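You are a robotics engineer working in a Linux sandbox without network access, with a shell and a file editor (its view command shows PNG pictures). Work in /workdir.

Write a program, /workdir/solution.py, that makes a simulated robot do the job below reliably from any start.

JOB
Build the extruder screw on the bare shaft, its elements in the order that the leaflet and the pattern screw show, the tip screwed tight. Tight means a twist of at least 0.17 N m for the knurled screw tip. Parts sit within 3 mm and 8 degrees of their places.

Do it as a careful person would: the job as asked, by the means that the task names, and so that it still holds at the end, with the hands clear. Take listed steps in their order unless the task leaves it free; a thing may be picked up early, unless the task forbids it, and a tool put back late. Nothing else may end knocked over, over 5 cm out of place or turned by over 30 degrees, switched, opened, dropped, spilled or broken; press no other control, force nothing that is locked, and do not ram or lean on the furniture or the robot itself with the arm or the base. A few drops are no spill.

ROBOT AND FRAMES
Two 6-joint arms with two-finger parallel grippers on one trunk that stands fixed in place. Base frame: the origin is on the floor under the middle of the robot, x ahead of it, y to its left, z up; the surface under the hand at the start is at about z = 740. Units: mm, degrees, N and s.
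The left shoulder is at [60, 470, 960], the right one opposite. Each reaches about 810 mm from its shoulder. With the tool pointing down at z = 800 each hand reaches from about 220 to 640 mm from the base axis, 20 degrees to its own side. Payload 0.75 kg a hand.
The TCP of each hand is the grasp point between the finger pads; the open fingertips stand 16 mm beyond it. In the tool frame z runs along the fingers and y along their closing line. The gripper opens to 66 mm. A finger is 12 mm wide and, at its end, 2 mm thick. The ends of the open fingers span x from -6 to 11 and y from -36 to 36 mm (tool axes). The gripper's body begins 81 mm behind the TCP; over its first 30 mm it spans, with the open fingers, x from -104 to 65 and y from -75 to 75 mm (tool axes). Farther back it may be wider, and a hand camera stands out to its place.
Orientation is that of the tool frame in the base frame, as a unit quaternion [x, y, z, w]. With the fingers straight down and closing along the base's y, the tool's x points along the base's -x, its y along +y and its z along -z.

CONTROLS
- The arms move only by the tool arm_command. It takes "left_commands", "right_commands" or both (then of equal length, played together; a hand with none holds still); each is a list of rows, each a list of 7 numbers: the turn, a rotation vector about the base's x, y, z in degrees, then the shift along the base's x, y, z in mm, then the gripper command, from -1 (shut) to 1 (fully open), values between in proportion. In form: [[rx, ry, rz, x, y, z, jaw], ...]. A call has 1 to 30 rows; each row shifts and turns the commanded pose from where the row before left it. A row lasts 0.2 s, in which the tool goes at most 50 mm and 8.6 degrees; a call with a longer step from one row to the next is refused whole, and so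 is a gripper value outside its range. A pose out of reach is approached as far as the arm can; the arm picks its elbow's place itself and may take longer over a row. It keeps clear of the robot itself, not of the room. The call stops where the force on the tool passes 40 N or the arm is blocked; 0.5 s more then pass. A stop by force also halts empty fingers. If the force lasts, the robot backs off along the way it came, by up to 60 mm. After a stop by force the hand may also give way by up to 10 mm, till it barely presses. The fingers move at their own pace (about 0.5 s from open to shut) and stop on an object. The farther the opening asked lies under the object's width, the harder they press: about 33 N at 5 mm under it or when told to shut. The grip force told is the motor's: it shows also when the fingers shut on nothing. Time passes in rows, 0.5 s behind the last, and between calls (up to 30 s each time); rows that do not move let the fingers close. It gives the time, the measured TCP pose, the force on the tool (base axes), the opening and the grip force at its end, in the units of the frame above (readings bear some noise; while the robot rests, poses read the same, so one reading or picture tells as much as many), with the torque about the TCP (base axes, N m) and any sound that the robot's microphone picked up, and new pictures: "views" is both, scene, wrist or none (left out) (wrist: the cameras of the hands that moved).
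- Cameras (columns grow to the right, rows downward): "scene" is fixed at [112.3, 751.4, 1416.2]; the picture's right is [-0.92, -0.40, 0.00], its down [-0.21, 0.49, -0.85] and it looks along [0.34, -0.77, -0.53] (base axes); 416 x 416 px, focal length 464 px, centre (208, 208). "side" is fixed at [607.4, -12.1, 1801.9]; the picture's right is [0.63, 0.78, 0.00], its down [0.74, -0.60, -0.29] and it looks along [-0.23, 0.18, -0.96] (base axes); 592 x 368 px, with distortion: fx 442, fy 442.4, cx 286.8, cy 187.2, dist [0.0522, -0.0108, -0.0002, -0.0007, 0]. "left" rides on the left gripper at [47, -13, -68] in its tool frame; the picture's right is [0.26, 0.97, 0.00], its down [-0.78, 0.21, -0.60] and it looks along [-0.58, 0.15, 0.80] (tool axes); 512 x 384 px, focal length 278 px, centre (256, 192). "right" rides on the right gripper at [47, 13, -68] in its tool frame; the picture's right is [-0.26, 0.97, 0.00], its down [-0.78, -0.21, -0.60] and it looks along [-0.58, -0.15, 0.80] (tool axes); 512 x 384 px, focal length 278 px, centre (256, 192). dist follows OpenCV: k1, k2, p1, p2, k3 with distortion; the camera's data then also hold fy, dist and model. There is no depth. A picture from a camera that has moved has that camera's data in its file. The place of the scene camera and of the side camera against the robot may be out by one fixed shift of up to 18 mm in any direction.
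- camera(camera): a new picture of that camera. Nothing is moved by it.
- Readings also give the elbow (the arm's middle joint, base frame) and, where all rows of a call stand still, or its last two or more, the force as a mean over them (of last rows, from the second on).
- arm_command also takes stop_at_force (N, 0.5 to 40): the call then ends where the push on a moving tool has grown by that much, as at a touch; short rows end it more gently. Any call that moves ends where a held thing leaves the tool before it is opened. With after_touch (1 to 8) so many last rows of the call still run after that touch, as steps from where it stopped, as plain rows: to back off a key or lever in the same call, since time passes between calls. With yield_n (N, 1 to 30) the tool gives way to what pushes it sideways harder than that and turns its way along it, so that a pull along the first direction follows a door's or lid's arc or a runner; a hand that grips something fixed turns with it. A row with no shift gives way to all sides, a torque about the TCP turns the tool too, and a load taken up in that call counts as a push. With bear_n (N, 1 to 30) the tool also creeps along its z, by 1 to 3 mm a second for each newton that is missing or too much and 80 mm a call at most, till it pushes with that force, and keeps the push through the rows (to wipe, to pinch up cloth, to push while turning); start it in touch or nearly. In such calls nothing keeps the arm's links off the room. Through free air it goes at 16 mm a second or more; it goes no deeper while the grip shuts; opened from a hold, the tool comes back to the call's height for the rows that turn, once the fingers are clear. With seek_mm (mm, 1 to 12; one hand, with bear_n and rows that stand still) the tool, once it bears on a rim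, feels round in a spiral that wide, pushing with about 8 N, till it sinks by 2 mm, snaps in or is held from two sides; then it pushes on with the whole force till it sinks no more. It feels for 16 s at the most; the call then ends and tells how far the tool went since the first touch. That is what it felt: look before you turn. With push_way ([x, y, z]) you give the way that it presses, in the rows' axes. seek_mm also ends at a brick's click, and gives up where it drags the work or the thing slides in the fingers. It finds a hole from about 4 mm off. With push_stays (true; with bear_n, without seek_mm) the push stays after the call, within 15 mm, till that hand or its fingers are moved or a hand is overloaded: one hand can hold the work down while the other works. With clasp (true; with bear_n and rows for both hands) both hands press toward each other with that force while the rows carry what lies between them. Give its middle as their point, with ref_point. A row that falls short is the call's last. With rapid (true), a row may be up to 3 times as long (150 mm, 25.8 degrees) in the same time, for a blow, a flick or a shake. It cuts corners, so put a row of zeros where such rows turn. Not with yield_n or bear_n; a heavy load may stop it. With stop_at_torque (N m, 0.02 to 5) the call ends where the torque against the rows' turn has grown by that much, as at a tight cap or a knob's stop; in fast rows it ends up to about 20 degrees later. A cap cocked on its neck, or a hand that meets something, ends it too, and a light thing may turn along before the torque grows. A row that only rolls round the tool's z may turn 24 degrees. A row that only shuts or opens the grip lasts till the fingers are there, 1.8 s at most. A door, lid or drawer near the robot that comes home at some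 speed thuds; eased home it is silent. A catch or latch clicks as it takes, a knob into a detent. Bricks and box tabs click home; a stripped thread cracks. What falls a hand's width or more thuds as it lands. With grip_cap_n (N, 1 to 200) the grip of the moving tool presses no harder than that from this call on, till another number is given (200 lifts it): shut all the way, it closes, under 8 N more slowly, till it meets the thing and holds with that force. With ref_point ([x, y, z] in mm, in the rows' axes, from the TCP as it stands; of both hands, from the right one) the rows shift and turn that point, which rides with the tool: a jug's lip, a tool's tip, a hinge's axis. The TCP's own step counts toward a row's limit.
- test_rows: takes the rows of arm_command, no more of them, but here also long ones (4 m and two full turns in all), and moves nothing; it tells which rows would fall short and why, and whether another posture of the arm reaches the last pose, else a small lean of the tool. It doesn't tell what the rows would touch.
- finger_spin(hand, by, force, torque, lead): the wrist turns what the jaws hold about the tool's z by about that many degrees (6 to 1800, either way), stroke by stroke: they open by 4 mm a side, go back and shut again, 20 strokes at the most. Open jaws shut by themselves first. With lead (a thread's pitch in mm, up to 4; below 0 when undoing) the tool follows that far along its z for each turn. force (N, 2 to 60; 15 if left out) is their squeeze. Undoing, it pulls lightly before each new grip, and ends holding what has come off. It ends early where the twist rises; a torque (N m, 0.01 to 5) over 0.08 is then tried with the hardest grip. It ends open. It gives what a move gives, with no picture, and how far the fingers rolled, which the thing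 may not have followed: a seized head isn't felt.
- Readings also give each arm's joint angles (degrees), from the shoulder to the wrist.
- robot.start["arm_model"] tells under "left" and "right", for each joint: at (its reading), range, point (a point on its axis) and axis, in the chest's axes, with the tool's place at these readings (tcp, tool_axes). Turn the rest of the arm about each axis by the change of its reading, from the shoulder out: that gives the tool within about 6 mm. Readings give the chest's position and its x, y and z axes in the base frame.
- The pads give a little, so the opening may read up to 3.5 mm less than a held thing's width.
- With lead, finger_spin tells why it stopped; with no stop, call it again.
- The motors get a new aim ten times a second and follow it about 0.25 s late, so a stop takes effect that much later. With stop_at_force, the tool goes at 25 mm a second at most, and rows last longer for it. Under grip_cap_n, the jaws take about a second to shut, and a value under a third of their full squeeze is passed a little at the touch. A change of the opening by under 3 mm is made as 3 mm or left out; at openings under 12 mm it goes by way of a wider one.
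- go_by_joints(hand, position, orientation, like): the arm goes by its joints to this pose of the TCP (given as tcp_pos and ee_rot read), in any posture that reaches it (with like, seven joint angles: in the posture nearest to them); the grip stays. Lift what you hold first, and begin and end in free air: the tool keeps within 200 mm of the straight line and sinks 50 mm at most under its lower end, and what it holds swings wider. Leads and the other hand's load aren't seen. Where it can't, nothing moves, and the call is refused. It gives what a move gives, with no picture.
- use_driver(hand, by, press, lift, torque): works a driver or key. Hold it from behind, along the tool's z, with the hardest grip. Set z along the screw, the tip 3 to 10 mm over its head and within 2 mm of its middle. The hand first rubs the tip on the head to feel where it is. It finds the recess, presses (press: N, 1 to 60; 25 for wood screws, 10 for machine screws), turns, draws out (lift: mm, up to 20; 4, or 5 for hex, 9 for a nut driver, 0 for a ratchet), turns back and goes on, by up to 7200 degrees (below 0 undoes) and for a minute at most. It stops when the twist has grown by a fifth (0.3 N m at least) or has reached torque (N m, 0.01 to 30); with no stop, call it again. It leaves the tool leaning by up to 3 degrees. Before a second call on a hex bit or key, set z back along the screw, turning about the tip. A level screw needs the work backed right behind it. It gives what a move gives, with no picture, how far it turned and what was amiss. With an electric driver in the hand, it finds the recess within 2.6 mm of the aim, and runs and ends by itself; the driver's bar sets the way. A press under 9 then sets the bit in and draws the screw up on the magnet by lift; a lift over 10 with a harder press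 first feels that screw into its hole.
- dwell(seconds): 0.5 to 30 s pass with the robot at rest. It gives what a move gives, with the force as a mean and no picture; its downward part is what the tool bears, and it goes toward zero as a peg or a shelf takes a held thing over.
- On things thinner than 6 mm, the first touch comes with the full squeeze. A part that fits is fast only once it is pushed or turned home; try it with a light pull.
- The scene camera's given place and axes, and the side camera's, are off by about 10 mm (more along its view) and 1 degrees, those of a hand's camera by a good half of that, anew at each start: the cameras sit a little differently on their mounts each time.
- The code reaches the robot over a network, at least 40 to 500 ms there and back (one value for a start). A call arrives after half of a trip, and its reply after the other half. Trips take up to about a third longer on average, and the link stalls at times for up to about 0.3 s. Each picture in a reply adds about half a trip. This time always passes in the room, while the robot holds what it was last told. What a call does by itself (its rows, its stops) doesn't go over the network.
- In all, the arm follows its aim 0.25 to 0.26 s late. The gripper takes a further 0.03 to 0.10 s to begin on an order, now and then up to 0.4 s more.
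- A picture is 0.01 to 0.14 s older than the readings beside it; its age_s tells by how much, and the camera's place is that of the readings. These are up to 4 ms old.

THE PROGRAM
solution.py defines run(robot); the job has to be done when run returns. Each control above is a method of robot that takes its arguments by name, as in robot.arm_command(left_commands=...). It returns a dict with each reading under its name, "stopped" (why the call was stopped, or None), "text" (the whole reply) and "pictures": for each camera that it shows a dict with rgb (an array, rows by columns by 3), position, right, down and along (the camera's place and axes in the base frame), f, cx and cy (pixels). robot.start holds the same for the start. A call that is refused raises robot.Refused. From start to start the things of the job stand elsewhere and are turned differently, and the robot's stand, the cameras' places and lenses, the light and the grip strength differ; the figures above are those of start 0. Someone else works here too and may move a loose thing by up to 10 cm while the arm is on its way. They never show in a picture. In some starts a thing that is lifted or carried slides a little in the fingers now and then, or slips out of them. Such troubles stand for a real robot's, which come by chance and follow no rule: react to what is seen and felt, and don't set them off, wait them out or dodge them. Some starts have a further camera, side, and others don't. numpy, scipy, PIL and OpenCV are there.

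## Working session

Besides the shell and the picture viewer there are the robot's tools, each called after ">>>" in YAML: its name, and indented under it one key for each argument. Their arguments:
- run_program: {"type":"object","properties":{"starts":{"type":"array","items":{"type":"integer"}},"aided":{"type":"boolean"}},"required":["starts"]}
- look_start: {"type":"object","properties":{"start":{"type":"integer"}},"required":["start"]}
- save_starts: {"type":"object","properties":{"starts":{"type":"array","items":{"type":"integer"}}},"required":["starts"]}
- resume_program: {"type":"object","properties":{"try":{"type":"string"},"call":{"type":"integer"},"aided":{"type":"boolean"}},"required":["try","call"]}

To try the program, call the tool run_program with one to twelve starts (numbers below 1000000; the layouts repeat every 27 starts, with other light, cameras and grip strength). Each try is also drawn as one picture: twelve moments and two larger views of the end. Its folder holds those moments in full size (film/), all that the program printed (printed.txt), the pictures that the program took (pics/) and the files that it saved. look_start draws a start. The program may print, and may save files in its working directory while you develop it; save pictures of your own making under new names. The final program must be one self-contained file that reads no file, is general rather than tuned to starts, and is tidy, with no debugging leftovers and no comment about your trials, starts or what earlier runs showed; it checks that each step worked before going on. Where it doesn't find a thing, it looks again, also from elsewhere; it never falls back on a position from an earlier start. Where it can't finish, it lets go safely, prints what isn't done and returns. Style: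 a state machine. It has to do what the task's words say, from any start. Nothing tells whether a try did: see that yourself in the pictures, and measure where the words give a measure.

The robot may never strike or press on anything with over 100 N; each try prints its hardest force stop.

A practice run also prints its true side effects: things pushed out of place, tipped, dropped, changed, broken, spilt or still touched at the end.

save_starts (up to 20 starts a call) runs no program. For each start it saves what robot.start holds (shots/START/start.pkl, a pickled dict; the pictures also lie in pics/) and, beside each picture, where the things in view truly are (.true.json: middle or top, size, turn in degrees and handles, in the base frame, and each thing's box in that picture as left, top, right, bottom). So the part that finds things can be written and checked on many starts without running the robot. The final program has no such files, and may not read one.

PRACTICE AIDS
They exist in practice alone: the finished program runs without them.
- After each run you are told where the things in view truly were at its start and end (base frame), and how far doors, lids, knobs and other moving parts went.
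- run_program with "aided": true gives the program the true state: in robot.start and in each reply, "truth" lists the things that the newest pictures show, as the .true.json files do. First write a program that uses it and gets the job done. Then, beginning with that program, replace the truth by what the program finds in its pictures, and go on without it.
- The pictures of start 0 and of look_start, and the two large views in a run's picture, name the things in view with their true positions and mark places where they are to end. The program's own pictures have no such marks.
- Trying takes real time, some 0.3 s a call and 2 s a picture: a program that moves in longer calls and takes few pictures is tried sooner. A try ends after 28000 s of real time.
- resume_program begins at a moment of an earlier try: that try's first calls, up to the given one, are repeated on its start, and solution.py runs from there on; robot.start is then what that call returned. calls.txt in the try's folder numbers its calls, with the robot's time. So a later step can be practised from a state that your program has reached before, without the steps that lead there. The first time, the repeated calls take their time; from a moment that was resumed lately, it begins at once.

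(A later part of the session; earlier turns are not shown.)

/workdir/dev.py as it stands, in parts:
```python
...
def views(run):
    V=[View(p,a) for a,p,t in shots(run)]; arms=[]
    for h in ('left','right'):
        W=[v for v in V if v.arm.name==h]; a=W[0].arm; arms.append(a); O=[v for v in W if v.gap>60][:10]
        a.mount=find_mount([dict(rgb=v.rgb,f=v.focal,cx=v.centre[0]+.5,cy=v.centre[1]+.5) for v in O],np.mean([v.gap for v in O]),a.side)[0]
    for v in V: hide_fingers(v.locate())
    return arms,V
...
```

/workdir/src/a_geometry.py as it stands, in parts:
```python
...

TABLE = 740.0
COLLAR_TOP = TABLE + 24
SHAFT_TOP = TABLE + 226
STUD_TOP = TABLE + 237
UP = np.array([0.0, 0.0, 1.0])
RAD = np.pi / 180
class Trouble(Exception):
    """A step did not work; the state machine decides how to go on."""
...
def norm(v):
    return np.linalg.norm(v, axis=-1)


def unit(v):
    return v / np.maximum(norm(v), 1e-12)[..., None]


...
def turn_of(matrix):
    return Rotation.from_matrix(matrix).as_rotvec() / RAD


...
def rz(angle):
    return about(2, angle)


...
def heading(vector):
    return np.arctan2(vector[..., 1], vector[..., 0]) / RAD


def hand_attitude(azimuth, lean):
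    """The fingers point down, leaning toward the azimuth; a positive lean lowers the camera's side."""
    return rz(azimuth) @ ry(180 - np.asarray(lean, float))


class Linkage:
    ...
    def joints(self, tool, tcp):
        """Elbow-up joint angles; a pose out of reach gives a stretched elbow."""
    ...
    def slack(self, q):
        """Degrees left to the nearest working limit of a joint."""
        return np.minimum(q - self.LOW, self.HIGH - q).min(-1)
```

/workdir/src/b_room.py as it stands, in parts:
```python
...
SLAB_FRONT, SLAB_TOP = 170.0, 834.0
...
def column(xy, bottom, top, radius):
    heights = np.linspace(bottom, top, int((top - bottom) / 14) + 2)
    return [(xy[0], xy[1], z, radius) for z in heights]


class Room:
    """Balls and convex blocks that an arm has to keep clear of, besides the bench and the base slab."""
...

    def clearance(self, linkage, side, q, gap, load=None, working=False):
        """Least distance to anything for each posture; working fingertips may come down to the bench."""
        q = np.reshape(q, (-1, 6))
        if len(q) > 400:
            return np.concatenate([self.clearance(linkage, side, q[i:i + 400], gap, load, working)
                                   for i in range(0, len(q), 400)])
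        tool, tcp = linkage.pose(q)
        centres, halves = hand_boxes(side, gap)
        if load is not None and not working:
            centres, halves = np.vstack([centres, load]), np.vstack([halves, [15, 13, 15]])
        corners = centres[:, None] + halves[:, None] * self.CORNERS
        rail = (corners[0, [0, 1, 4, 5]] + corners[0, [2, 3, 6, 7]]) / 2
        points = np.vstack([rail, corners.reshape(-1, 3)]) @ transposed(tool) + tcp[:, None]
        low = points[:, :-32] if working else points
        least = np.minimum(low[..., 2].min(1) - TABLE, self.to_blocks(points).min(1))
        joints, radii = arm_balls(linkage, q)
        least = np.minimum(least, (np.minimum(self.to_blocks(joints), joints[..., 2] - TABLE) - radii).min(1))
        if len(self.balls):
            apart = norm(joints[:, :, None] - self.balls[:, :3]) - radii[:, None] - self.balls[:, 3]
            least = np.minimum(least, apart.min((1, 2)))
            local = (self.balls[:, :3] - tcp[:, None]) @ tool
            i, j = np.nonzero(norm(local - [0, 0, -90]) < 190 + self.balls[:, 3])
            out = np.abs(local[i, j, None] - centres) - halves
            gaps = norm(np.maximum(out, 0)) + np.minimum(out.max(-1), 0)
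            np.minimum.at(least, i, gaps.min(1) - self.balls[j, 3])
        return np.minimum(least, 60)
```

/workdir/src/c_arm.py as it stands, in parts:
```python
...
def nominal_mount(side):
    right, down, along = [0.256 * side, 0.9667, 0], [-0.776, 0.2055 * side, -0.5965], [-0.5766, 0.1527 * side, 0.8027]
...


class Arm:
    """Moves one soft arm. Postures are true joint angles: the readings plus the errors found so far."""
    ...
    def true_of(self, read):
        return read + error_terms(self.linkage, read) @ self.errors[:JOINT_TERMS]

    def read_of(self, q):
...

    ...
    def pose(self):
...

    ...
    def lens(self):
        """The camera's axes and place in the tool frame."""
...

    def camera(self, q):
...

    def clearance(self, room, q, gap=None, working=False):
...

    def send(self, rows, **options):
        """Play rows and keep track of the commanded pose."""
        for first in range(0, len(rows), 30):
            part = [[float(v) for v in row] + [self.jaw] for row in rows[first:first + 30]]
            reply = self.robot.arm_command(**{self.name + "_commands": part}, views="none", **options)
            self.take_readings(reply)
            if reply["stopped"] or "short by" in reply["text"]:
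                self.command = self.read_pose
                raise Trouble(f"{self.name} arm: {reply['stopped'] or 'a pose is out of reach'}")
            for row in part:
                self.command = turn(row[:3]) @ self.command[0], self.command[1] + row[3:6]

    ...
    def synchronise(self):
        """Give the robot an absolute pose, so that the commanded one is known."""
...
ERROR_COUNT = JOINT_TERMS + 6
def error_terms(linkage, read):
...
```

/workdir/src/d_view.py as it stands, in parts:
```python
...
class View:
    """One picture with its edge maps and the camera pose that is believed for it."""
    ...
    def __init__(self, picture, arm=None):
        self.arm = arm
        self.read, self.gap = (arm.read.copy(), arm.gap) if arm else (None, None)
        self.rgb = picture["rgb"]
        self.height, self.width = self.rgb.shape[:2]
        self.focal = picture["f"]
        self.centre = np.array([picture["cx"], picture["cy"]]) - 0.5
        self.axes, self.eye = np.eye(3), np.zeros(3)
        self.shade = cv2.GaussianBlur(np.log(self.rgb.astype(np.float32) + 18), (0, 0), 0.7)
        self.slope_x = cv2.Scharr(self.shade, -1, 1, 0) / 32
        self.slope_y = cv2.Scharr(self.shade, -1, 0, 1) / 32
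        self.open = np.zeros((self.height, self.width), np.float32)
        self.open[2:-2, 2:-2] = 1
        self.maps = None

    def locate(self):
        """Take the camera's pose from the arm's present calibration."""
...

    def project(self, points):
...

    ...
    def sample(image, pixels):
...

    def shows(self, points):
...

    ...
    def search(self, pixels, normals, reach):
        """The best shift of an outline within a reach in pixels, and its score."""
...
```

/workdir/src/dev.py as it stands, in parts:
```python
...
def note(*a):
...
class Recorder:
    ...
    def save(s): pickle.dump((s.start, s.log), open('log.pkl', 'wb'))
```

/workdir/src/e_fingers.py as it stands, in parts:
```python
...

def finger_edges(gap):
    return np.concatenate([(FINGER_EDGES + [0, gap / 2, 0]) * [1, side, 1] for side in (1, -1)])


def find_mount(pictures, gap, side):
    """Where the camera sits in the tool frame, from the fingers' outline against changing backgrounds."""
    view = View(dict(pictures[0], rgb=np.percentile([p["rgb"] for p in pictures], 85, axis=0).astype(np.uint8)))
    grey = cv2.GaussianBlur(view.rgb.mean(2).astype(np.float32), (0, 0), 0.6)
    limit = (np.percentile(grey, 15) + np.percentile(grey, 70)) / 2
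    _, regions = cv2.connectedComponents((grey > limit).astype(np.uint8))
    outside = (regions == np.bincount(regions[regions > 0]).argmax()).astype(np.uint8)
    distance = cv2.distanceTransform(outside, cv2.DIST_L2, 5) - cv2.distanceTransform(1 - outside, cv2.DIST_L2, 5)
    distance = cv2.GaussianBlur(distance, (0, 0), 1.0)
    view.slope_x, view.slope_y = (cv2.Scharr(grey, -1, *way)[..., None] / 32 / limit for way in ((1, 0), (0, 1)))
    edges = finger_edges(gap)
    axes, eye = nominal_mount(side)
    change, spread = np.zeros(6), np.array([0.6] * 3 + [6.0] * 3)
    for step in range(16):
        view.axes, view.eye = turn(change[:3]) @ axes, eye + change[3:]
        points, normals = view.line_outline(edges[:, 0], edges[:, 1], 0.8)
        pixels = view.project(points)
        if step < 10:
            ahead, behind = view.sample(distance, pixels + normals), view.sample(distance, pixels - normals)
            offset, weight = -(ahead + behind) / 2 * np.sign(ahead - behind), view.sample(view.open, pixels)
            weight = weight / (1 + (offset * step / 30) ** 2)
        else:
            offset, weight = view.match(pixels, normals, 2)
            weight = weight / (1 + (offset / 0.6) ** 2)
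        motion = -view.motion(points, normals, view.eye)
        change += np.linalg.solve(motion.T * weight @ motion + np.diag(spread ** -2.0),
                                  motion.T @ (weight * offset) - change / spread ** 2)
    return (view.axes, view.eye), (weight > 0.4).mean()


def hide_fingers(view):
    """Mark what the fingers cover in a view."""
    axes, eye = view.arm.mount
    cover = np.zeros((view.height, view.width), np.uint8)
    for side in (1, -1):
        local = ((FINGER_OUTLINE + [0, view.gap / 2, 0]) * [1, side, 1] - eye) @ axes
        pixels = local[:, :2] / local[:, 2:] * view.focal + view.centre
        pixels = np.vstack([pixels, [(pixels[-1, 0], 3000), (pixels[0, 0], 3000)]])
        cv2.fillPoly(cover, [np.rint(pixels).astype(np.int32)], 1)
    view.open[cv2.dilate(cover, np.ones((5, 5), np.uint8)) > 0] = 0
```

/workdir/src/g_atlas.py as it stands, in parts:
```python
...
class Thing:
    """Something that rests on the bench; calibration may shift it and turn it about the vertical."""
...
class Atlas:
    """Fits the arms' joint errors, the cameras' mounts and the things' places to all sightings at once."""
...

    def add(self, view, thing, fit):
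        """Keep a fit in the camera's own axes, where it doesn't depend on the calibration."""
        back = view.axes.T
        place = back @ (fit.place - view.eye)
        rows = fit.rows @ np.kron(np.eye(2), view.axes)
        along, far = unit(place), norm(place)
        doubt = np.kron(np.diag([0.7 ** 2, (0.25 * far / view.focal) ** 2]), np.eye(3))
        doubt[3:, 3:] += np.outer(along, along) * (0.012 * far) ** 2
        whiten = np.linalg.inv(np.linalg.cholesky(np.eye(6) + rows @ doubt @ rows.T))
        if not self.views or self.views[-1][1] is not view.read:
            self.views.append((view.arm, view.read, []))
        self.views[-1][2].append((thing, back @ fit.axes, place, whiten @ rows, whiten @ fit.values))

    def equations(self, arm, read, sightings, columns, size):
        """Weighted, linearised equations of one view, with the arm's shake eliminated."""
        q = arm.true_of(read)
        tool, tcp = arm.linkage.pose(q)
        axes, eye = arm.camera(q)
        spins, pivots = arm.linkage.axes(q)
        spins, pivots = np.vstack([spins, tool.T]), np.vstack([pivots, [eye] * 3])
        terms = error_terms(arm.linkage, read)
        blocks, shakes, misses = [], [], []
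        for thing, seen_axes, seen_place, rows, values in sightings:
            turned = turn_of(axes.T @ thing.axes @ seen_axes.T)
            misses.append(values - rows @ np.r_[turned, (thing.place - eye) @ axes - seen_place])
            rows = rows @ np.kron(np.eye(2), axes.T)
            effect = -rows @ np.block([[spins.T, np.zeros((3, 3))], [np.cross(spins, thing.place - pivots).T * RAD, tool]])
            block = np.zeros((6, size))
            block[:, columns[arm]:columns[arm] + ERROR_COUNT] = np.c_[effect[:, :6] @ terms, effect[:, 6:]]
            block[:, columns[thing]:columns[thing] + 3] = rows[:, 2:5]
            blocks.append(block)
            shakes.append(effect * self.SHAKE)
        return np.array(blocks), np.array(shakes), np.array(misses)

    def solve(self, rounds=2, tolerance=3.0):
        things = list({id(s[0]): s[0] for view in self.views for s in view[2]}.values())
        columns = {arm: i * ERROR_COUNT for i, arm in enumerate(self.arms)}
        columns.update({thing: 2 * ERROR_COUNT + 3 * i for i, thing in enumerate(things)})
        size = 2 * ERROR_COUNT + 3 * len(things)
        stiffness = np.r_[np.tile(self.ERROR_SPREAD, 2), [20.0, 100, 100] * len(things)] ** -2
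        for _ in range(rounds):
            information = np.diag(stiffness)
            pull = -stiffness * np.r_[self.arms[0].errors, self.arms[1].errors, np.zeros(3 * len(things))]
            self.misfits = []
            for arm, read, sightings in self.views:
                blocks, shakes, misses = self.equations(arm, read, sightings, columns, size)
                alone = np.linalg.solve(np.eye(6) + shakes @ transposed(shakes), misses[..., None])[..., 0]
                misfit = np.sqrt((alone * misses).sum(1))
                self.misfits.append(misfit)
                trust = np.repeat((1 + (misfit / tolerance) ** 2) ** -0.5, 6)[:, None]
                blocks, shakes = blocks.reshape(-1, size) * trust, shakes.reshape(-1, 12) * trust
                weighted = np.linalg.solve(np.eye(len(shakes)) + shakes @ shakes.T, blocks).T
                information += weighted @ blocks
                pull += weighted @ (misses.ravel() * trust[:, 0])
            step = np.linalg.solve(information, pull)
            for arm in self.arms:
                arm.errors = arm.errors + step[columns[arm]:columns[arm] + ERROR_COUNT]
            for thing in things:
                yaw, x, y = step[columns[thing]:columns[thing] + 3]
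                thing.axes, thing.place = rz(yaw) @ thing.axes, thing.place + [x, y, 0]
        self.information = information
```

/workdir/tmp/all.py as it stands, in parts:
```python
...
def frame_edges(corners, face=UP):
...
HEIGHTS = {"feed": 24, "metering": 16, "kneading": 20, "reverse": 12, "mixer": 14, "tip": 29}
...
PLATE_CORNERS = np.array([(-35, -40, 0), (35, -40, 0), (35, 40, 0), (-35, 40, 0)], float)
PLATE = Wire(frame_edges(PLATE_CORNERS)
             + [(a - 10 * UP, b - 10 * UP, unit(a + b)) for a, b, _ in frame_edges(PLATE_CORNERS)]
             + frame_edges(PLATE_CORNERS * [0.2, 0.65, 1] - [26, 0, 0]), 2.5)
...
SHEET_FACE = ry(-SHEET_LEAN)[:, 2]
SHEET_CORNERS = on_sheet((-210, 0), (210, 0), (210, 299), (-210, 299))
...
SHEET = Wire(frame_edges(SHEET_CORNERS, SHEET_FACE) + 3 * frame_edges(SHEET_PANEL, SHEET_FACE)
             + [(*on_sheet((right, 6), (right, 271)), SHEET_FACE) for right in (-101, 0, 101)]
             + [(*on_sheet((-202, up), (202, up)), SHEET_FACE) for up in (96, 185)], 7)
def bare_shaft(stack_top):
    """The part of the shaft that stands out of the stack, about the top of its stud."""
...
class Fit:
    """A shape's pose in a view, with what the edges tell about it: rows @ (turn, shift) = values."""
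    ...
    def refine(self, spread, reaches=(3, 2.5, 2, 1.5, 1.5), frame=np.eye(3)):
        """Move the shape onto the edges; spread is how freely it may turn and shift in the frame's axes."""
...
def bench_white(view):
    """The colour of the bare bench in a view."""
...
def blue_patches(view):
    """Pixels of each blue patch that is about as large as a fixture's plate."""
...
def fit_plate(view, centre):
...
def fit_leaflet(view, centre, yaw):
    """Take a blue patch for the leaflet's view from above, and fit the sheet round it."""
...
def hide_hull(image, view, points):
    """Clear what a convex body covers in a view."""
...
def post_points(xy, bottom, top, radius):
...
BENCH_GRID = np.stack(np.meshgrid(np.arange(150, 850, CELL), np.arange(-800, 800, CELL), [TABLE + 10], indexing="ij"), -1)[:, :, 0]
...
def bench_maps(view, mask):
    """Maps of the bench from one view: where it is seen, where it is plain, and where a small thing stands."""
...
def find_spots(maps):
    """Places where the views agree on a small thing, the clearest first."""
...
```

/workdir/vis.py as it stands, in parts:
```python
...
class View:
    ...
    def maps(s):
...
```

```bash
cd /workdir
python - <<'E'
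s=open('src/g_atlas.py').read()
s=s.replace('''    def add(self, view, thing, fit):
        """Keep a fit in the camera's own axes, where it doesn't depend on the calibration."""''','''    def add(self, view, thing, fit, rise=0.0):
        """Keep the fit of a shape, which stands so much above the thing's place, in the camera's own axes."""''')
s=s.replace("append((thing, back @ fit.axes","append((thing, rise, back @ fit.axes")
a=s.index('    def equations'); b=s.index('    def solve')
s=s[:a]+'''    def equations(self, arm, read, sightings):
        """Per sighting: its rows for the thing's pose, for the arm's joints and mount, and what it misses by."""
        q = arm.true_of(read)
        tool = arm.linkage.pose(q)[0]
        axes, eye = arm.camera(q)
        spins, pivots = arm.linkage.axes(q)
        spins, pivots = np.vstack([spins, tool.T]), np.vstack([pivots, [eye] * 3])
        found = []
        for thing, rise, seen_axes, seen_place, rows, values in sightings:
            place = thing.place + rise * UP
            miss = values - rows @ np.r_[turn_of(axes.T @ thing.axes @ seen_axes.T), (place - eye) @ axes - seen_place]
            rows = rows @ np.kron(np.eye(2), axes.T)
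            motion = np.block([[spins.T, np.zeros((3, 3))], [np.cross(spins, place - pivots).T * RAD, tool]])
            found.append((rows, -rows @ motion, miss))
        return [np.array(part) for part in zip(*found)]

    def seen_lately(self, thing, count):
        """The thing's pose as the last views put it; that cancels what errors the arm has left just there."""
        information, pull = np.diag(np.array([4.0, 2.0, 2.0, 1.0]) ** -2), np.zeros(4)
        for arm, read, sightings in self.views[-count:]:
            sightings = [s for s in sightings if s[0] is thing]
            if sightings:
                rows, effects, misses = self.equations(arm, read, sightings)
                rows, shakes = rows.reshape(-1, 6)[:, 2:], effects.reshape(-1, 12) * self.SHAKE / 2
                weighted = np.linalg.solve(np.eye(len(rows)) + shakes @ shakes.T, rows).T
                information += weighted @ rows
                pull += weighted @ misses.ravel()
        change = np.linalg.solve(information, pull)
        return rz(change[0]) @ thing.axes, thing.place + change[1:]

'''+s[b:]
s=s.replace('''                blocks, shakes, misses = self.equations(arm, read, sightings, columns, size)
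''','''                rows, effects, misses = self.equations(arm, read, sightings)
                blocks = np.zeros((len(rows), 6, size))
                blocks[..., columns[arm]:columns[arm] + ERROR_COUNT] = np.concatenate(
                    [effects[..., :6] @ error_terms(arm.linkage, read), effects[..., 6:]], -1)
                for block, own, sighting in zip(blocks, rows, sightings):
                    block[:, columns[sighting[0]]:columns[sighting[0]] + 3] = own[:, 2:5]
                shakes = effects * self.SHAKE
''')
open('src/g_atlas.py','w').write(s)
s=open('src/e_fingers.py').read()
s=s.replace('''def find_mount(pictures, gap, side):''','''def find_mount(views):''').replace('''    view = View(dict(pictures[0], rgb=np.percentile([p["rgb"] for p in pictures], 85, axis=0).astype(np.uint8)))
''','''    view = View(dict(views[0].picture, rgb=np.percentile([v.rgb for v in views], 85, axis=0).astype(np.uint8)))
''').replace("finger_edges(gap)\n    axes, eye = nominal_mount(side)","finger_edges(np.mean([v.gap for v in views]))\n    axes, eye = nominal_mount(views[0].arm.side)")
s=s.replace("    view.open[cv2.dilate(cover, np.ones((5, 5), np.uint8)) > 0] = 0\n","    cover = cv2.dilate(cover, np.ones((5, 5), np.uint8))\n    view.open[2:-2, 2:-2] = 1 - cover[2:-2, 2:-2]\n    view.maps = None\n")
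open('src/e_fingers.py','w').write(s)
s=open('src/d_view.py').read()
s=s.replace('''        self.rgb = picture["rgb"]''','''        self.picture, self.rgb = picture, picture["rgb"]''')
open('src/d_view.py','w').write(s)
s=open('dev.py').read()
s=s.replace("find_mount([dict(rgb=v.rgb,f=v.focal,cx=v.centre[0]+.5,cy=v.centre[1]+.5) for v in O],np.mean([v.gap for v in O]),a.side)","find_mount(O)")
open('dev.py','w').write(s)
E
cat > src/k_bench.py <<'E'


# ---------------------------------------------------------------- what is known of the bench

class Part(Thing):
    """A loose part; its kind stays None until it has been looked at closely."""

    def __init__(self, place, promise=1.0):
        super().__init__(None, np.eye(3), place)
        self.promise = promise
        self.looks = 0


class Bench:
    """The two arms and everything they have found; takes the pictures and keeps that knowledge up to date."""

    def __init__(self, robot):
        self.robot = robot
        self.arms = [Arm(robot, "left"), Arm(robot, "right")]
        self.atlas = Atlas(self.arms)
        self.plates, self.shaft, self.pattern, self.leaflet = [], None, None, None
        self.parts, self.stack = [], []
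        self.surveys, self.maps = [], []
        self.busy = None

    @property
    def stack_top(self):
        return COLLAR_TOP + sum(HEIGHTS[kind] for kind in self.stack)

    def room(self, arm, without=None):
        """What an arm has to keep clear of; until the fixtures are known, that is all below their height."""
        if self.leaflet is None:
            return Room(blocks=[(np.array([UP, [-1, 0, 0]]), np.array([TABLE + 278, -230]))])
        balls = [(*part.place[:2], TABLE + 12, 17) for part in self.parts if part is not without]
        for plate in (self.shaft, self.pattern):
            balls += [(*(plate.place + plate.axes @ [x, y, -12]), 20) for x in (-24, 0, 24) for y in (-28, 0, 28)]
        balls += column(self.pattern.place, TABLE + 20, TABLE + 244, 15)
        if without is not self.shaft:
            balls += column(self.shaft.place, TABLE + 20, self.stack_top - 6, 15)
            balls += column(self.shaft.place, min(self.stack_top, STUD_TOP - 4), STUD_TOP - 4, 8)
        normals = np.array([SHEET_FACE, UP, [0, 1, 0], [0, -1, 0]]) @ self.leaflet.axes.T
        return Room(balls, [(normals, normals @ self.leaflet.place + [10, 268, 220, 220])])

    def park(self, arm):
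        """Put an arm up over its own side, out of the other's way."""
        goal = np.array([12.0 * arm.side, -24, 104, 0, 95, 0])
        if np.abs(arm.q - goal).max() > 9:
            arm.travel(self.room(arm), goal)

    def travel(self, arm, goal):
        if self.busy is not arm:
            self.park(self.arms[arm is self.arms[0]])
            self.busy = arm
        arm.travel(self.room(arm), goal)

    def picture(self, arm):
        arm.send([np.zeros(6)])
        view = View(self.robot.camera(camera=arm.name)["pictures"][arm.name], arm).locate()
        hide_fingers(view)
        return view

    def viewpoints(self, arm, target, distances, leans=(-40, -25, -10, 5, 20)):
        """Postures that have the target in the clear part of the picture, and their lines of sight."""
        azimuth, lean, distance = (a.ravel() for a in np.meshgrid(np.arange(0, 360, 15), leans, distances))
        tool = hand_attitude(azimuth, lean)
        sight = tool @ unit(np.array([-0.28, 0.1 * arm.side, 0.96]))
        q = arm.linkage.joints(tool, target - distance[:, None] * sight - tool @ arm.lens[1])
        good = arm.linkage.slack(q) > 4
        room = self.room(arm)
        good[good] = arm.clear(room, q[good], 24, 66)
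        others = room.balls[np.hypot(*(room.balls[:, :2] - target[:2]).T) > 48]
        offsets = others[:, :3] - target
        along = np.clip(-sight @ offsets.T, 0, distance[:, None])
        good &= (norm(offsets + along[..., None] * sight[:, None]) > others[:, 3] + 16).all(1)
        return q[good], sight[good]

    def look_at(self, target, distances, slant=30.0, arms=None, unlike=(), leans=(-40, -25, -10, 5, 20)):
        """Picture a place from a handy posture, at about this slant and from another side than before."""
        options = []
        for arm in arms or self.arms:
            q, sight = self.viewpoints(arm, target, distances, leans)
            cost = np.abs((q - arm.q) / Arm.SPEED).max(1) + np.abs(np.arccos(-sight[:, 2]) / RAD - slant)
            cost += 12 * (arm is not self.busy) + norm(arm.camera(q)[1] - target) / 4
            for earlier in unlike:
                cost += 60 * np.exp(-(norm(sight - earlier) / 0.35) ** 2)
            options += [(c, arm, posture) for c, posture in zip(cost, q)]
        if not options:
            raise Trouble("no arm can get a view of that place")
        _, arm, posture = min(options, key=lambda option: option[0])
        self.travel(arm, posture)
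        return self.picture(arm)

    def mask(self, view):
        """Where a view could show the bench itself."""
        mask = view.open.copy()
        for plate in self.plates:
            hide_hull(mask, view, post_points(plate.place, TABLE + 10, TABLE + 256, 17))
            hide_hull(mask, view, np.vstack([PLATE_CORNERS, PLATE_CORNERS - 9 * UP]) * 1.12 @ plate.axes.T + plate.place)
        rim = np.vstack([np.linspace(a, b, 8) for a, b, _ in frame_edges(SHEET_CORNERS * [1, 1.06, 1.03] - [12, 0, 0])])
        hide_hull(mask, view, rim @ self.leaflet.axes.T + self.leaflet.place)
        return mask

    def sight_fixtures(self, view):
        """Fit the plates and the shaft where they are expected, and say whether the shaft was seen."""
        for plate in self.plates:
            if norm(plate.place - view.eye) < 620 and view.shows(plate.place + PLATE_CORNERS).sum() >= 2:
                fit = Fit(view, PLATE, plate.axes, plate.place).search(6).refine([1, 1, 2, 3, 3, 4])
                if fit.score > 0.45 and fit.seen > 0.55:
                    self.atlas.add(view, plate, fit)
        stud = np.r_[self.shaft.place[:2], STUD_TOP]
        if len(self.stack) <= len(ORDER) and norm(stud - view.eye) < 420 and view.shows(stud):
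            fit = Fit(view, bare_shaft(self.stack_top), self.shaft.axes, stud).search(5, level=False)
            fit.refine([0.6, 0.6, 0.5, 2, 2, 2])
            if fit.score > 0.3 and fit.seen > 0.3:
                self.atlas.add(view, self.shaft, fit, STUD_TOP - self.shaft.place[2])
                return True
        return False

    def study_plates(self):
        """Calibrate from scratch on the plates in all survey pictures."""
        for arm in self.arms:
            own = [view for view in self.surveys if view.arm is arm]
            if own:
                arm.mount = find_mount(own)[0]
        self.atlas.views, plates = [], []
        for view in self.surveys:
            hide_fingers(view.locate())
            for centre in blue_patches(view):
                fit = fit_plate(view, centre)
                if fit.score > 0.52 and fit.seen > 0.7:
                    near = [plate for plate in plates if norm(plate.place - fit.place) < 120]
                    if not near:
                        plates.append(Thing("plate", rz(heading(fit.axes[:, 0])), np.r_[fit.place[:2], TABLE + 10]))
                    self.atlas.add(view, (near or plates[::-1])[0], fit)
            view.maps = None
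        self.atlas.solve(3, tolerance=30)
        self.atlas.solve(2)
        self.plates = sorted(plates, key=lambda plate: -self.atlas.sightings(plate))[:2]
        for view in self.surveys:
            view.locate()

    def calibrate(self, arm, count):
        """Picture the plates from postures as unlike each other as may be."""
        for index in range(count):
            target = self.plates[index % len(self.plates)].place
            q = np.vstack([self.viewpoints(arm, place, (350, 400, 460, 530))[0]
                           for place in (target, np.mean([p.place for p in self.plates], 0))][:1 + index % 2])
            used = np.array([read for who, read, _ in self.atlas.views if who is arm] + [view.read for view in self.surveys[-index:] if index and view.arm is arm] + [arm.read])
            if len(q):
                apart = norm((q[:, None] - used) / [12, 15, 20, 20, 20, 70]).min(1)
                self.travel(arm, q[apart.argmax()])
                self.surveys.append(self.picture(arm))

    def tell_plates_apart(self):
        """The pattern screw shows brass and copper above its plate; the bare shaft doesn't."""
        warmth = []
        for plate in self.plates:
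            points = plate.place + np.arange(40, 220, 3.0)[:, None] * UP
            shares = []
            for view in self.surveys:
                colour = view.sample(view.rgb, view.project(points[view.shows(points)])) / bench_white(view)
                shares += list(colour[:, 0] > 1.6 * colour[:, 2] + 0.04)
            warmth.append(np.mean(shares or [0]))
        self.shaft, self.pattern = (self.plates[i] for i in np.argsort(warmth))
        return max(warmth) > 0.06 and min(warmth) < 0.5 * max(warmth)

    def find_leaflet(self, views):
        yaw = heading(self.shaft.axes[:, 0])
        fits = [fit_leaflet(view, centre, yaw) for view in views for centre in blue_patches(view)
                if min(norm(centre - plate.place) for plate in self.plates) > 50]
        fits = [fit for fit in fits if fit.score > 0.45 and fit.seen > 0.25]
        if fits:
            best = max(fits, key=lambda fit: fit.score + 0.3 * fit.seen)
            self.leaflet = Thing("leaflet", rz(heading(best.axes[:, 0])), np.r_[best.place[:2], TABLE])
        return bool(fits)

    def find_station(self):
        """Find the two fixtures and the leaflet from above their height, and calibrate both arms on the way."""
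        for x, y in ((430, 40), (560, -120), (400, -150), (560, 220), (330, 250), (330, -400), (560, -400)):
            for arm in self.arms if x == 430 else sorted(self.arms, key=lambda a: (-a.side * y))[:1]:
                self.surveys.append(self.look_at(np.array([x, y, TABLE]), (370, 420, 480, 560), 15, [arm]))
            if len(self.surveys) >= 4:
                self.study_plates()
                if len(self.plates) == 2:
                    break
        if not self.plates:
            raise Trouble("the fixtures are nowhere to be seen")
        for count in (6, 3, 3):
            for arm in sorted(self.arms, key=lambda a: a is not self.busy):
                if sum(who is arm for who, _, _ in self.atlas.views) < 7 or len(self.plates) < 2:
                    self.calibrate(arm, count)
            self.study_plates()
        if len(self.plates) < 2 or not self.tell_plates_apart():
            raise Trouble("the bare shaft and the pattern screw can't be made out")
        self.atlas.views = []
        for view in self.surveys:
            self.sight_fixtures(view)
            view.maps = None
        self.atlas.solve()
        found = self.find_leaflet([view.locate() for view in self.surveys])
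        for aside in (0, 150, -150, 300, -300):
            if not found:
                target = self.shaft.place + self.shaft.axes @ [240, aside, 30]
                self.surveys.append(self.look_at(target, (400, 480, 560, 640), 40, leans=(5, 20, 30)))
                found = self.find_leaflet(self.surveys[-1:])
        if not found:
            raise Trouble("the leaflet is nowhere to be seen")
        self.maps = [bench_maps(view, self.mask(view)) for view in self.surveys]
        self.surveys = []

    def spots(self):
        return [(place, promise) for place, promise in find_spots(self.maps)
                if norm(place - self.shaft.place) < SEARCH_RADIUS]

    def cover(self, centre, radius, wanted, enough):
        """Picture the bench round a place until it is all seen, or enough clear spots are."""
        cells = BENCH_GRID[::12, ::12]
        missing = (norm(cells - centre) < radius) * wanted - sum(valid[::12, ::12] for valid, _, _ in self.maps)
        missing = np.maximum(missing, 0) * (cells[..., 0] > SLAB_FRONT + 15)
        missing[((cells - self.leaflet.place) @ self.leaflet.axes)[..., 0] > -15] = 0
        for plate in self.plates:
            missing[norm(cells - plate.place) < 65] = 0
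        for _ in range(14):
            if missing.sum() < 6 or sum(promise > 0.36 for _, promise in self.spots()) >= enough:
                break
            crowd = cv2.GaussianBlur(missing.astype(np.float32), (0, 0), 3.5) * (missing > 0)
            target = cells[np.unravel_index(crowd.argmax(), crowd.shape)]
            missing[norm(cells - target) < 50] -= 1
            try:
                view = self.look_at(target, (340, 420, 500), 12)
            except Trouble:
                missing[norm(cells - target) < 90] = 0
                continue
            self.sight_fixtures(view)
            self.maps.append(bench_maps(view, self.mask(view)))
            missing = np.maximum(missing - self.maps[-1][0][::12, ::12], 0)
E
python - <<'E'
s=open('/workdir/src/c_arm.py').read()
s=s.replace('''    def send(self''','''    def clear(self, room, q, margin, gap=None, working=False):
        """Which postures keep a margin, and would not be taken by the robot for touching its own base."""
        if not len(q):
            return np.zeros(0, bool)
        own = Room().clearance(self.linkage, self.side, self.read_of(q) + [0, 0, 0, 0, 0, 0], self.gap if gap is None else gap, floor=0)
        return (self.clearance(room, q, gap, working) > margin) & (own > 6)

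    def send(self''').replace(" + [0, 0, 0, 0, 0, 0]","")
open('/workdir/src/c_arm.py','w').write(s)
s=open('/workdir/src/b_room.py').read()
s=s.replace("load=None, working=False):","load=None, working=False, floor=TABLE):").replace("gap, load, working)\n","gap, load, working, floor)\n").replace(".min(1) - TABLE",".min(1) - floor").replace("joints[..., 2] - TABLE","joints[..., 2] - floor")
open('/workdir/src/b_room.py','w').write(s)
s=open('/workdir/src/a_geometry.py').read()
s=s.replace("TABLE = 740.0\n",'''ORDER = ("feed", "feed", "metering", "kneading", "kneading", "reverse", "feed", "metering", "mixer", "metering",
         "metering")
SEARCH_RADIUS = 480.0
TABLE = 740.0
''')
open('/workdir/src/a_geometry.py','w').write(s)
s=open('/workdir/src/g_atlas.py').read()
s=s.replace('''    def equations''','''    def sightings(self, thing):
        return sum(sighting[0] is thing for view in self.views for sighting in view[2])

    def equations''')
open('/workdir/src/g_atlas.py','w').write(s)
E
cat > build.sh <<'E'
#!/bin/bash
# ./build.sh tmp/x.py : dev build ; ./build.sh : final build
cd /workdir; if [ -n "$1" ]; then cat src/[a-y]_*.py src/dev.py $1 > solution.py; else cat src/[a-z]_*.py > solution.py; fi; python -m py_compile solution.py
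E
chmod +x build.sh; cat > tmp/sv.py <<'E'
def run(robot):
    robot = Recorder(robot); t0=time.process_time()
    try:
        B = Bench(robot)
        for a in B.arms: a.synchronise()
        B.find_station()
        note('station',robot.n,B.shaft.place,B.pattern.place,B.leaflet.place,[a.errors for a in B.arms],[sum(w is a for w,_,_ in B.atlas.views) for a in B.arms],time.process_time()-t0)
        B.cover(B.shaft.place,SEARCH_RADIUS,2,12)
        S=B.spots(); note(len(B.maps),np.array([p for _,p in S]))
        B.parts=[Part(p,s) for p,s in S[:12]]
        for rep in range(2):
          for part in sorted(B.parts,key=lambda p:p.place[1]*(1-2*rep)):
            v=B.look_at(part.place,(150,190,240) if rep==0 else (120,150,190),35 if rep==0 else 15); B.sight_fixtures(v)
            note(v.arm.name,part.place,v.arm.q,v.arm.droop)
        for a in B.arms:
            un=[]
            for rep in range(4):
                c=np.r_[B.shaft.place[:2],STUD_TOP]
                try: v=B.look_at(c,(130,150,190),(20,50,10,35)[rep],[a],un); un.append(unit(c-v.eye)); note('stud',B.sight_fixtures(v))
                except Trouble as e: note(e)
        c=np.r_[B.pattern.place[:2],870]; un=[]
        for rep in range(2):
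            v=B.look_at(c,(240,300,360),70,None,un,leans=(20,35,50)); un.append(unit(c-v.eye))
        note(time.process_time()-t0)
    finally: robot.save()
E
./build.sh tmp/sv.py
```

```text
(no output)
```

>>> run_program:
  starts: [7]
  aided: true

```text
start 7: the program ran to its end; ended at 360 s after 172 calls; force stops 0; side effects: none; picture: runs/022_start7/film.png
truly, at the start (base frame, mm): feed element middle [547.0, 371.0, 752.0], turned -70.0 degrees; feed element middle [579.0, 163.0, 752.0], turned 24.0 degrees; metering element middle [344.0, -67.0, 748.0], turned 99.0 degrees; kneading block middle [361.0, 43.0, 750.0], turned 147.0 degrees; kneading block middle [358.0, -268.0, 750.0], turned -158.0 degrees; reverse element middle [587.0, -82.0, 746.0], turned 13.0 degrees; feed element middle [508.0, -277.0, 752.0], turned 66.0 degrees; metering element middle [655.0, 251.0, 748.0], turned -73.0 degrees; toothed mixer middle [471.0, -104.0, 747.0], turned -99.0 degrees; metering element middle [408.0, -39.0, 748.0], turned -108.0 degrees; metering element middle [500.0, 192.0, 748.0], turned 111.0 degrees; knurled screw tip middle [441.0, 216.0, 752.0], turned 127.0 degrees
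truly, at the end (base frame, mm): feed element middle [547.0, 371.0, 752.0], turned -70.0 degrees; feed element middle [579.0, 163.0, 752.0], turned 24.0 degrees; metering element middle [344.0, -67.0, 748.0], turned 99.0 degrees; kneading block middle [361.0, 43.0, 750.0], turned 147.0 degrees; kneading block middle [358.0, -268.0, 750.0], turned -158.0 degrees; reverse element middle [587.0, -82.0, 746.0], turned 13.0 degrees; feed element middle [508.0, -277.0, 752.0], turned 66.0 degrees; metering element middle [655.0, 251.0, 748.0], turned -73.0 degrees; toothed mixer middle [471.0, -104.0, 747.0], turned -99.0 degrees; metering element middle [408.0, -39.0, 748.0], turned -108.0 degrees; metering element middle [500.0, 192.0, 748.0], turned 111.0 degrees; knurled screw tip middle [441.0, 216.0, 752.0], turned 127.0 degrees; pellet jar middle [890.0, -440.0, 820.0], turned -105.0 degrees
```

```bash
cd /workdir && cut -c1-400 runs/022_start7/out.txt | head -50
```

```text
station 62 [484.46  -0.83 750.  ] [ 667.17 -141.2   750.  ] [751.13 150.27 740.  ] [array([ 0.13, -0.15, -0.09, -0.08,  1.99, -0.13,  0.1 ,  0.12,  0.02,  0.14, -0.28, -0.41]), array([ 1.42,  0.21, -0.39, -4.32,  1.89,  0.52, -0.12,  0.16, -0.03,  0.29,  0.44, -0.74])] [7, 9] 16.961484253
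16 [0.67 0.62 0.62 0.61 0.59 0.56 0.55 0.55 0.46 0.45 0.42 0.36 0.31 0.28 0.16]
right [ 506. -274.  750.] [ 23.12  25.01 108.34   5.23  27.7  -11.49] [-0.15  0.98  0.34  0.38  0.19 -0.27]
right [ 354. -268.  750.] [ 27.4    7.74 135.89  29.55  21.57 -59.03] [-0.17  0.81  0.16 -0.02  0.11 -0.05]
right [ 466. -104.  750.] [42.15 33.12 92.43  1.93 35.1  -4.35] [-0.09  0.95  0.3   0.36  0.41 -0.35]
right [580. -82. 750.] [ 35.79  52.8   54.51   3.78  53.11 -10.67] [-0.18  1.42 -0.31  0.26  0.79 -0.09]
right [338. -66. 750.] [ 45.74  32.48  94.    24.49  51.01 -89.38] [-0.01  1.43  0.45 -0.08  0.24  0.08]
right [404. -38. 750.] [ 43.54  39.45  79.3   21.93  52.81 -73.81] [ 0.03  0.99  0.56 -0.26 -0.02 -0.03]
right [356.  42. 750.] [ 53.3   45.28  68.88  19.5   54.69 -61.52] [-0.15  0.96  0.65  0.09 -0.03 -0.44]
left [582. 172. 750.] [-29.94  43.59  73.6    0.16  43.77   0.66] [-0.15  1.48 -0.2   0.23  0.49  0.16]
left [494. 192. 750.] [-27.42  29.59  97.97 -17.87  36.67  45.09] [0.05 1.27 0.39 0.01 0.11 0.37]
left [440. 212. 750.] [-26.32  23.55 108.53 -25.02  36.95  67.11] [-0.19  1.18  0.23  0.54  0.04 -0.55]
left [646. 248. 750.] [-21.51  47.55  63.89   3.02  48.81  -8.38] [ 0.1   1.03  0.52  0.48 -0.02 -0.5 ]
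left [536. 368. 750.] [-19.97  28.3  100.39  22.98  40.93 -65.91] [ 0.09  1.29  0.27 -0.12  0.23  0.12]
left [536. 368. 750.] [-12.44  37.77  85.2    4.44  53.07 -45.08] [ 0.03  1.07  0.08  0.18  0.19 -0.2 ]
left [646. 248. 750.] [ -11.15   57.22   54.01  -26.09   60.21 -104.7 ] [-0.    1.02  0.39  0.13  0.23  0.02]
left [440. 212. 750.] [ -34.62   35.28   90.92    2.28   58.37 -155.92] [ 0.02  1.24  0.29 -0.08  0.02  0.13]
left [494. 192. 750.] [ -29.11   32.92   89.51   -6.51   49.22 -145.23] [ 0.33  0.78  0.99  0.09 -0.14  0.34]
left [582. 172. 750.] [ -28.5    50.34   62.74   -3.65   57.08 -161.57] [ 0.11  0.67  1.08 -0.17 -0.42  0.46]
left [356.  42. 750.] [ -50.35   39.57   83.92  -10.21   51.45 -119.71] [-0.02  1.26 -0.18  0.22  0.51 -0.4 ]
left [404. -38. 750.] [-48.    37.42  96.98 -62.    18.63 -97.9 ] [0.11 1.12 0.53 0.05 0.1  0.15]
left [338. -66. 750.] [ -53.49   44.65   72.31  -25.48   49.31 -114.15] [ 0.08  0.88  0.76 -0.06 -0.35  0.17]
right [580. -82. 750.] [ 32.07  50.29  63.28  15.87  45.95 142.82] [ 0.13  1.01  0.67 -0.11 -0.19  0.15]
right [ 466. -104.  750.] [ 37.6   42.55  72.86   9.11  59.07 123.46] [ 0.26  1.51  0.61 -0.23 -0.36  0.47]
right [ 354. -268.  750.] [ 15.62  21.49 115.44  31.15  53.11  54.35] [ 0.03  0.92  0.43 -0.37 -0.17  0.29]
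right [ 506. -274.  750.] [ 10.61  30.14 100.69  34.15  43.23  91.65] [-0.22  1.17  0.11 -0.19  0.18  0.08]
stud True
stud True
stud True
stud True
stud True
stud True
stud True
stud True
20.120542681
```

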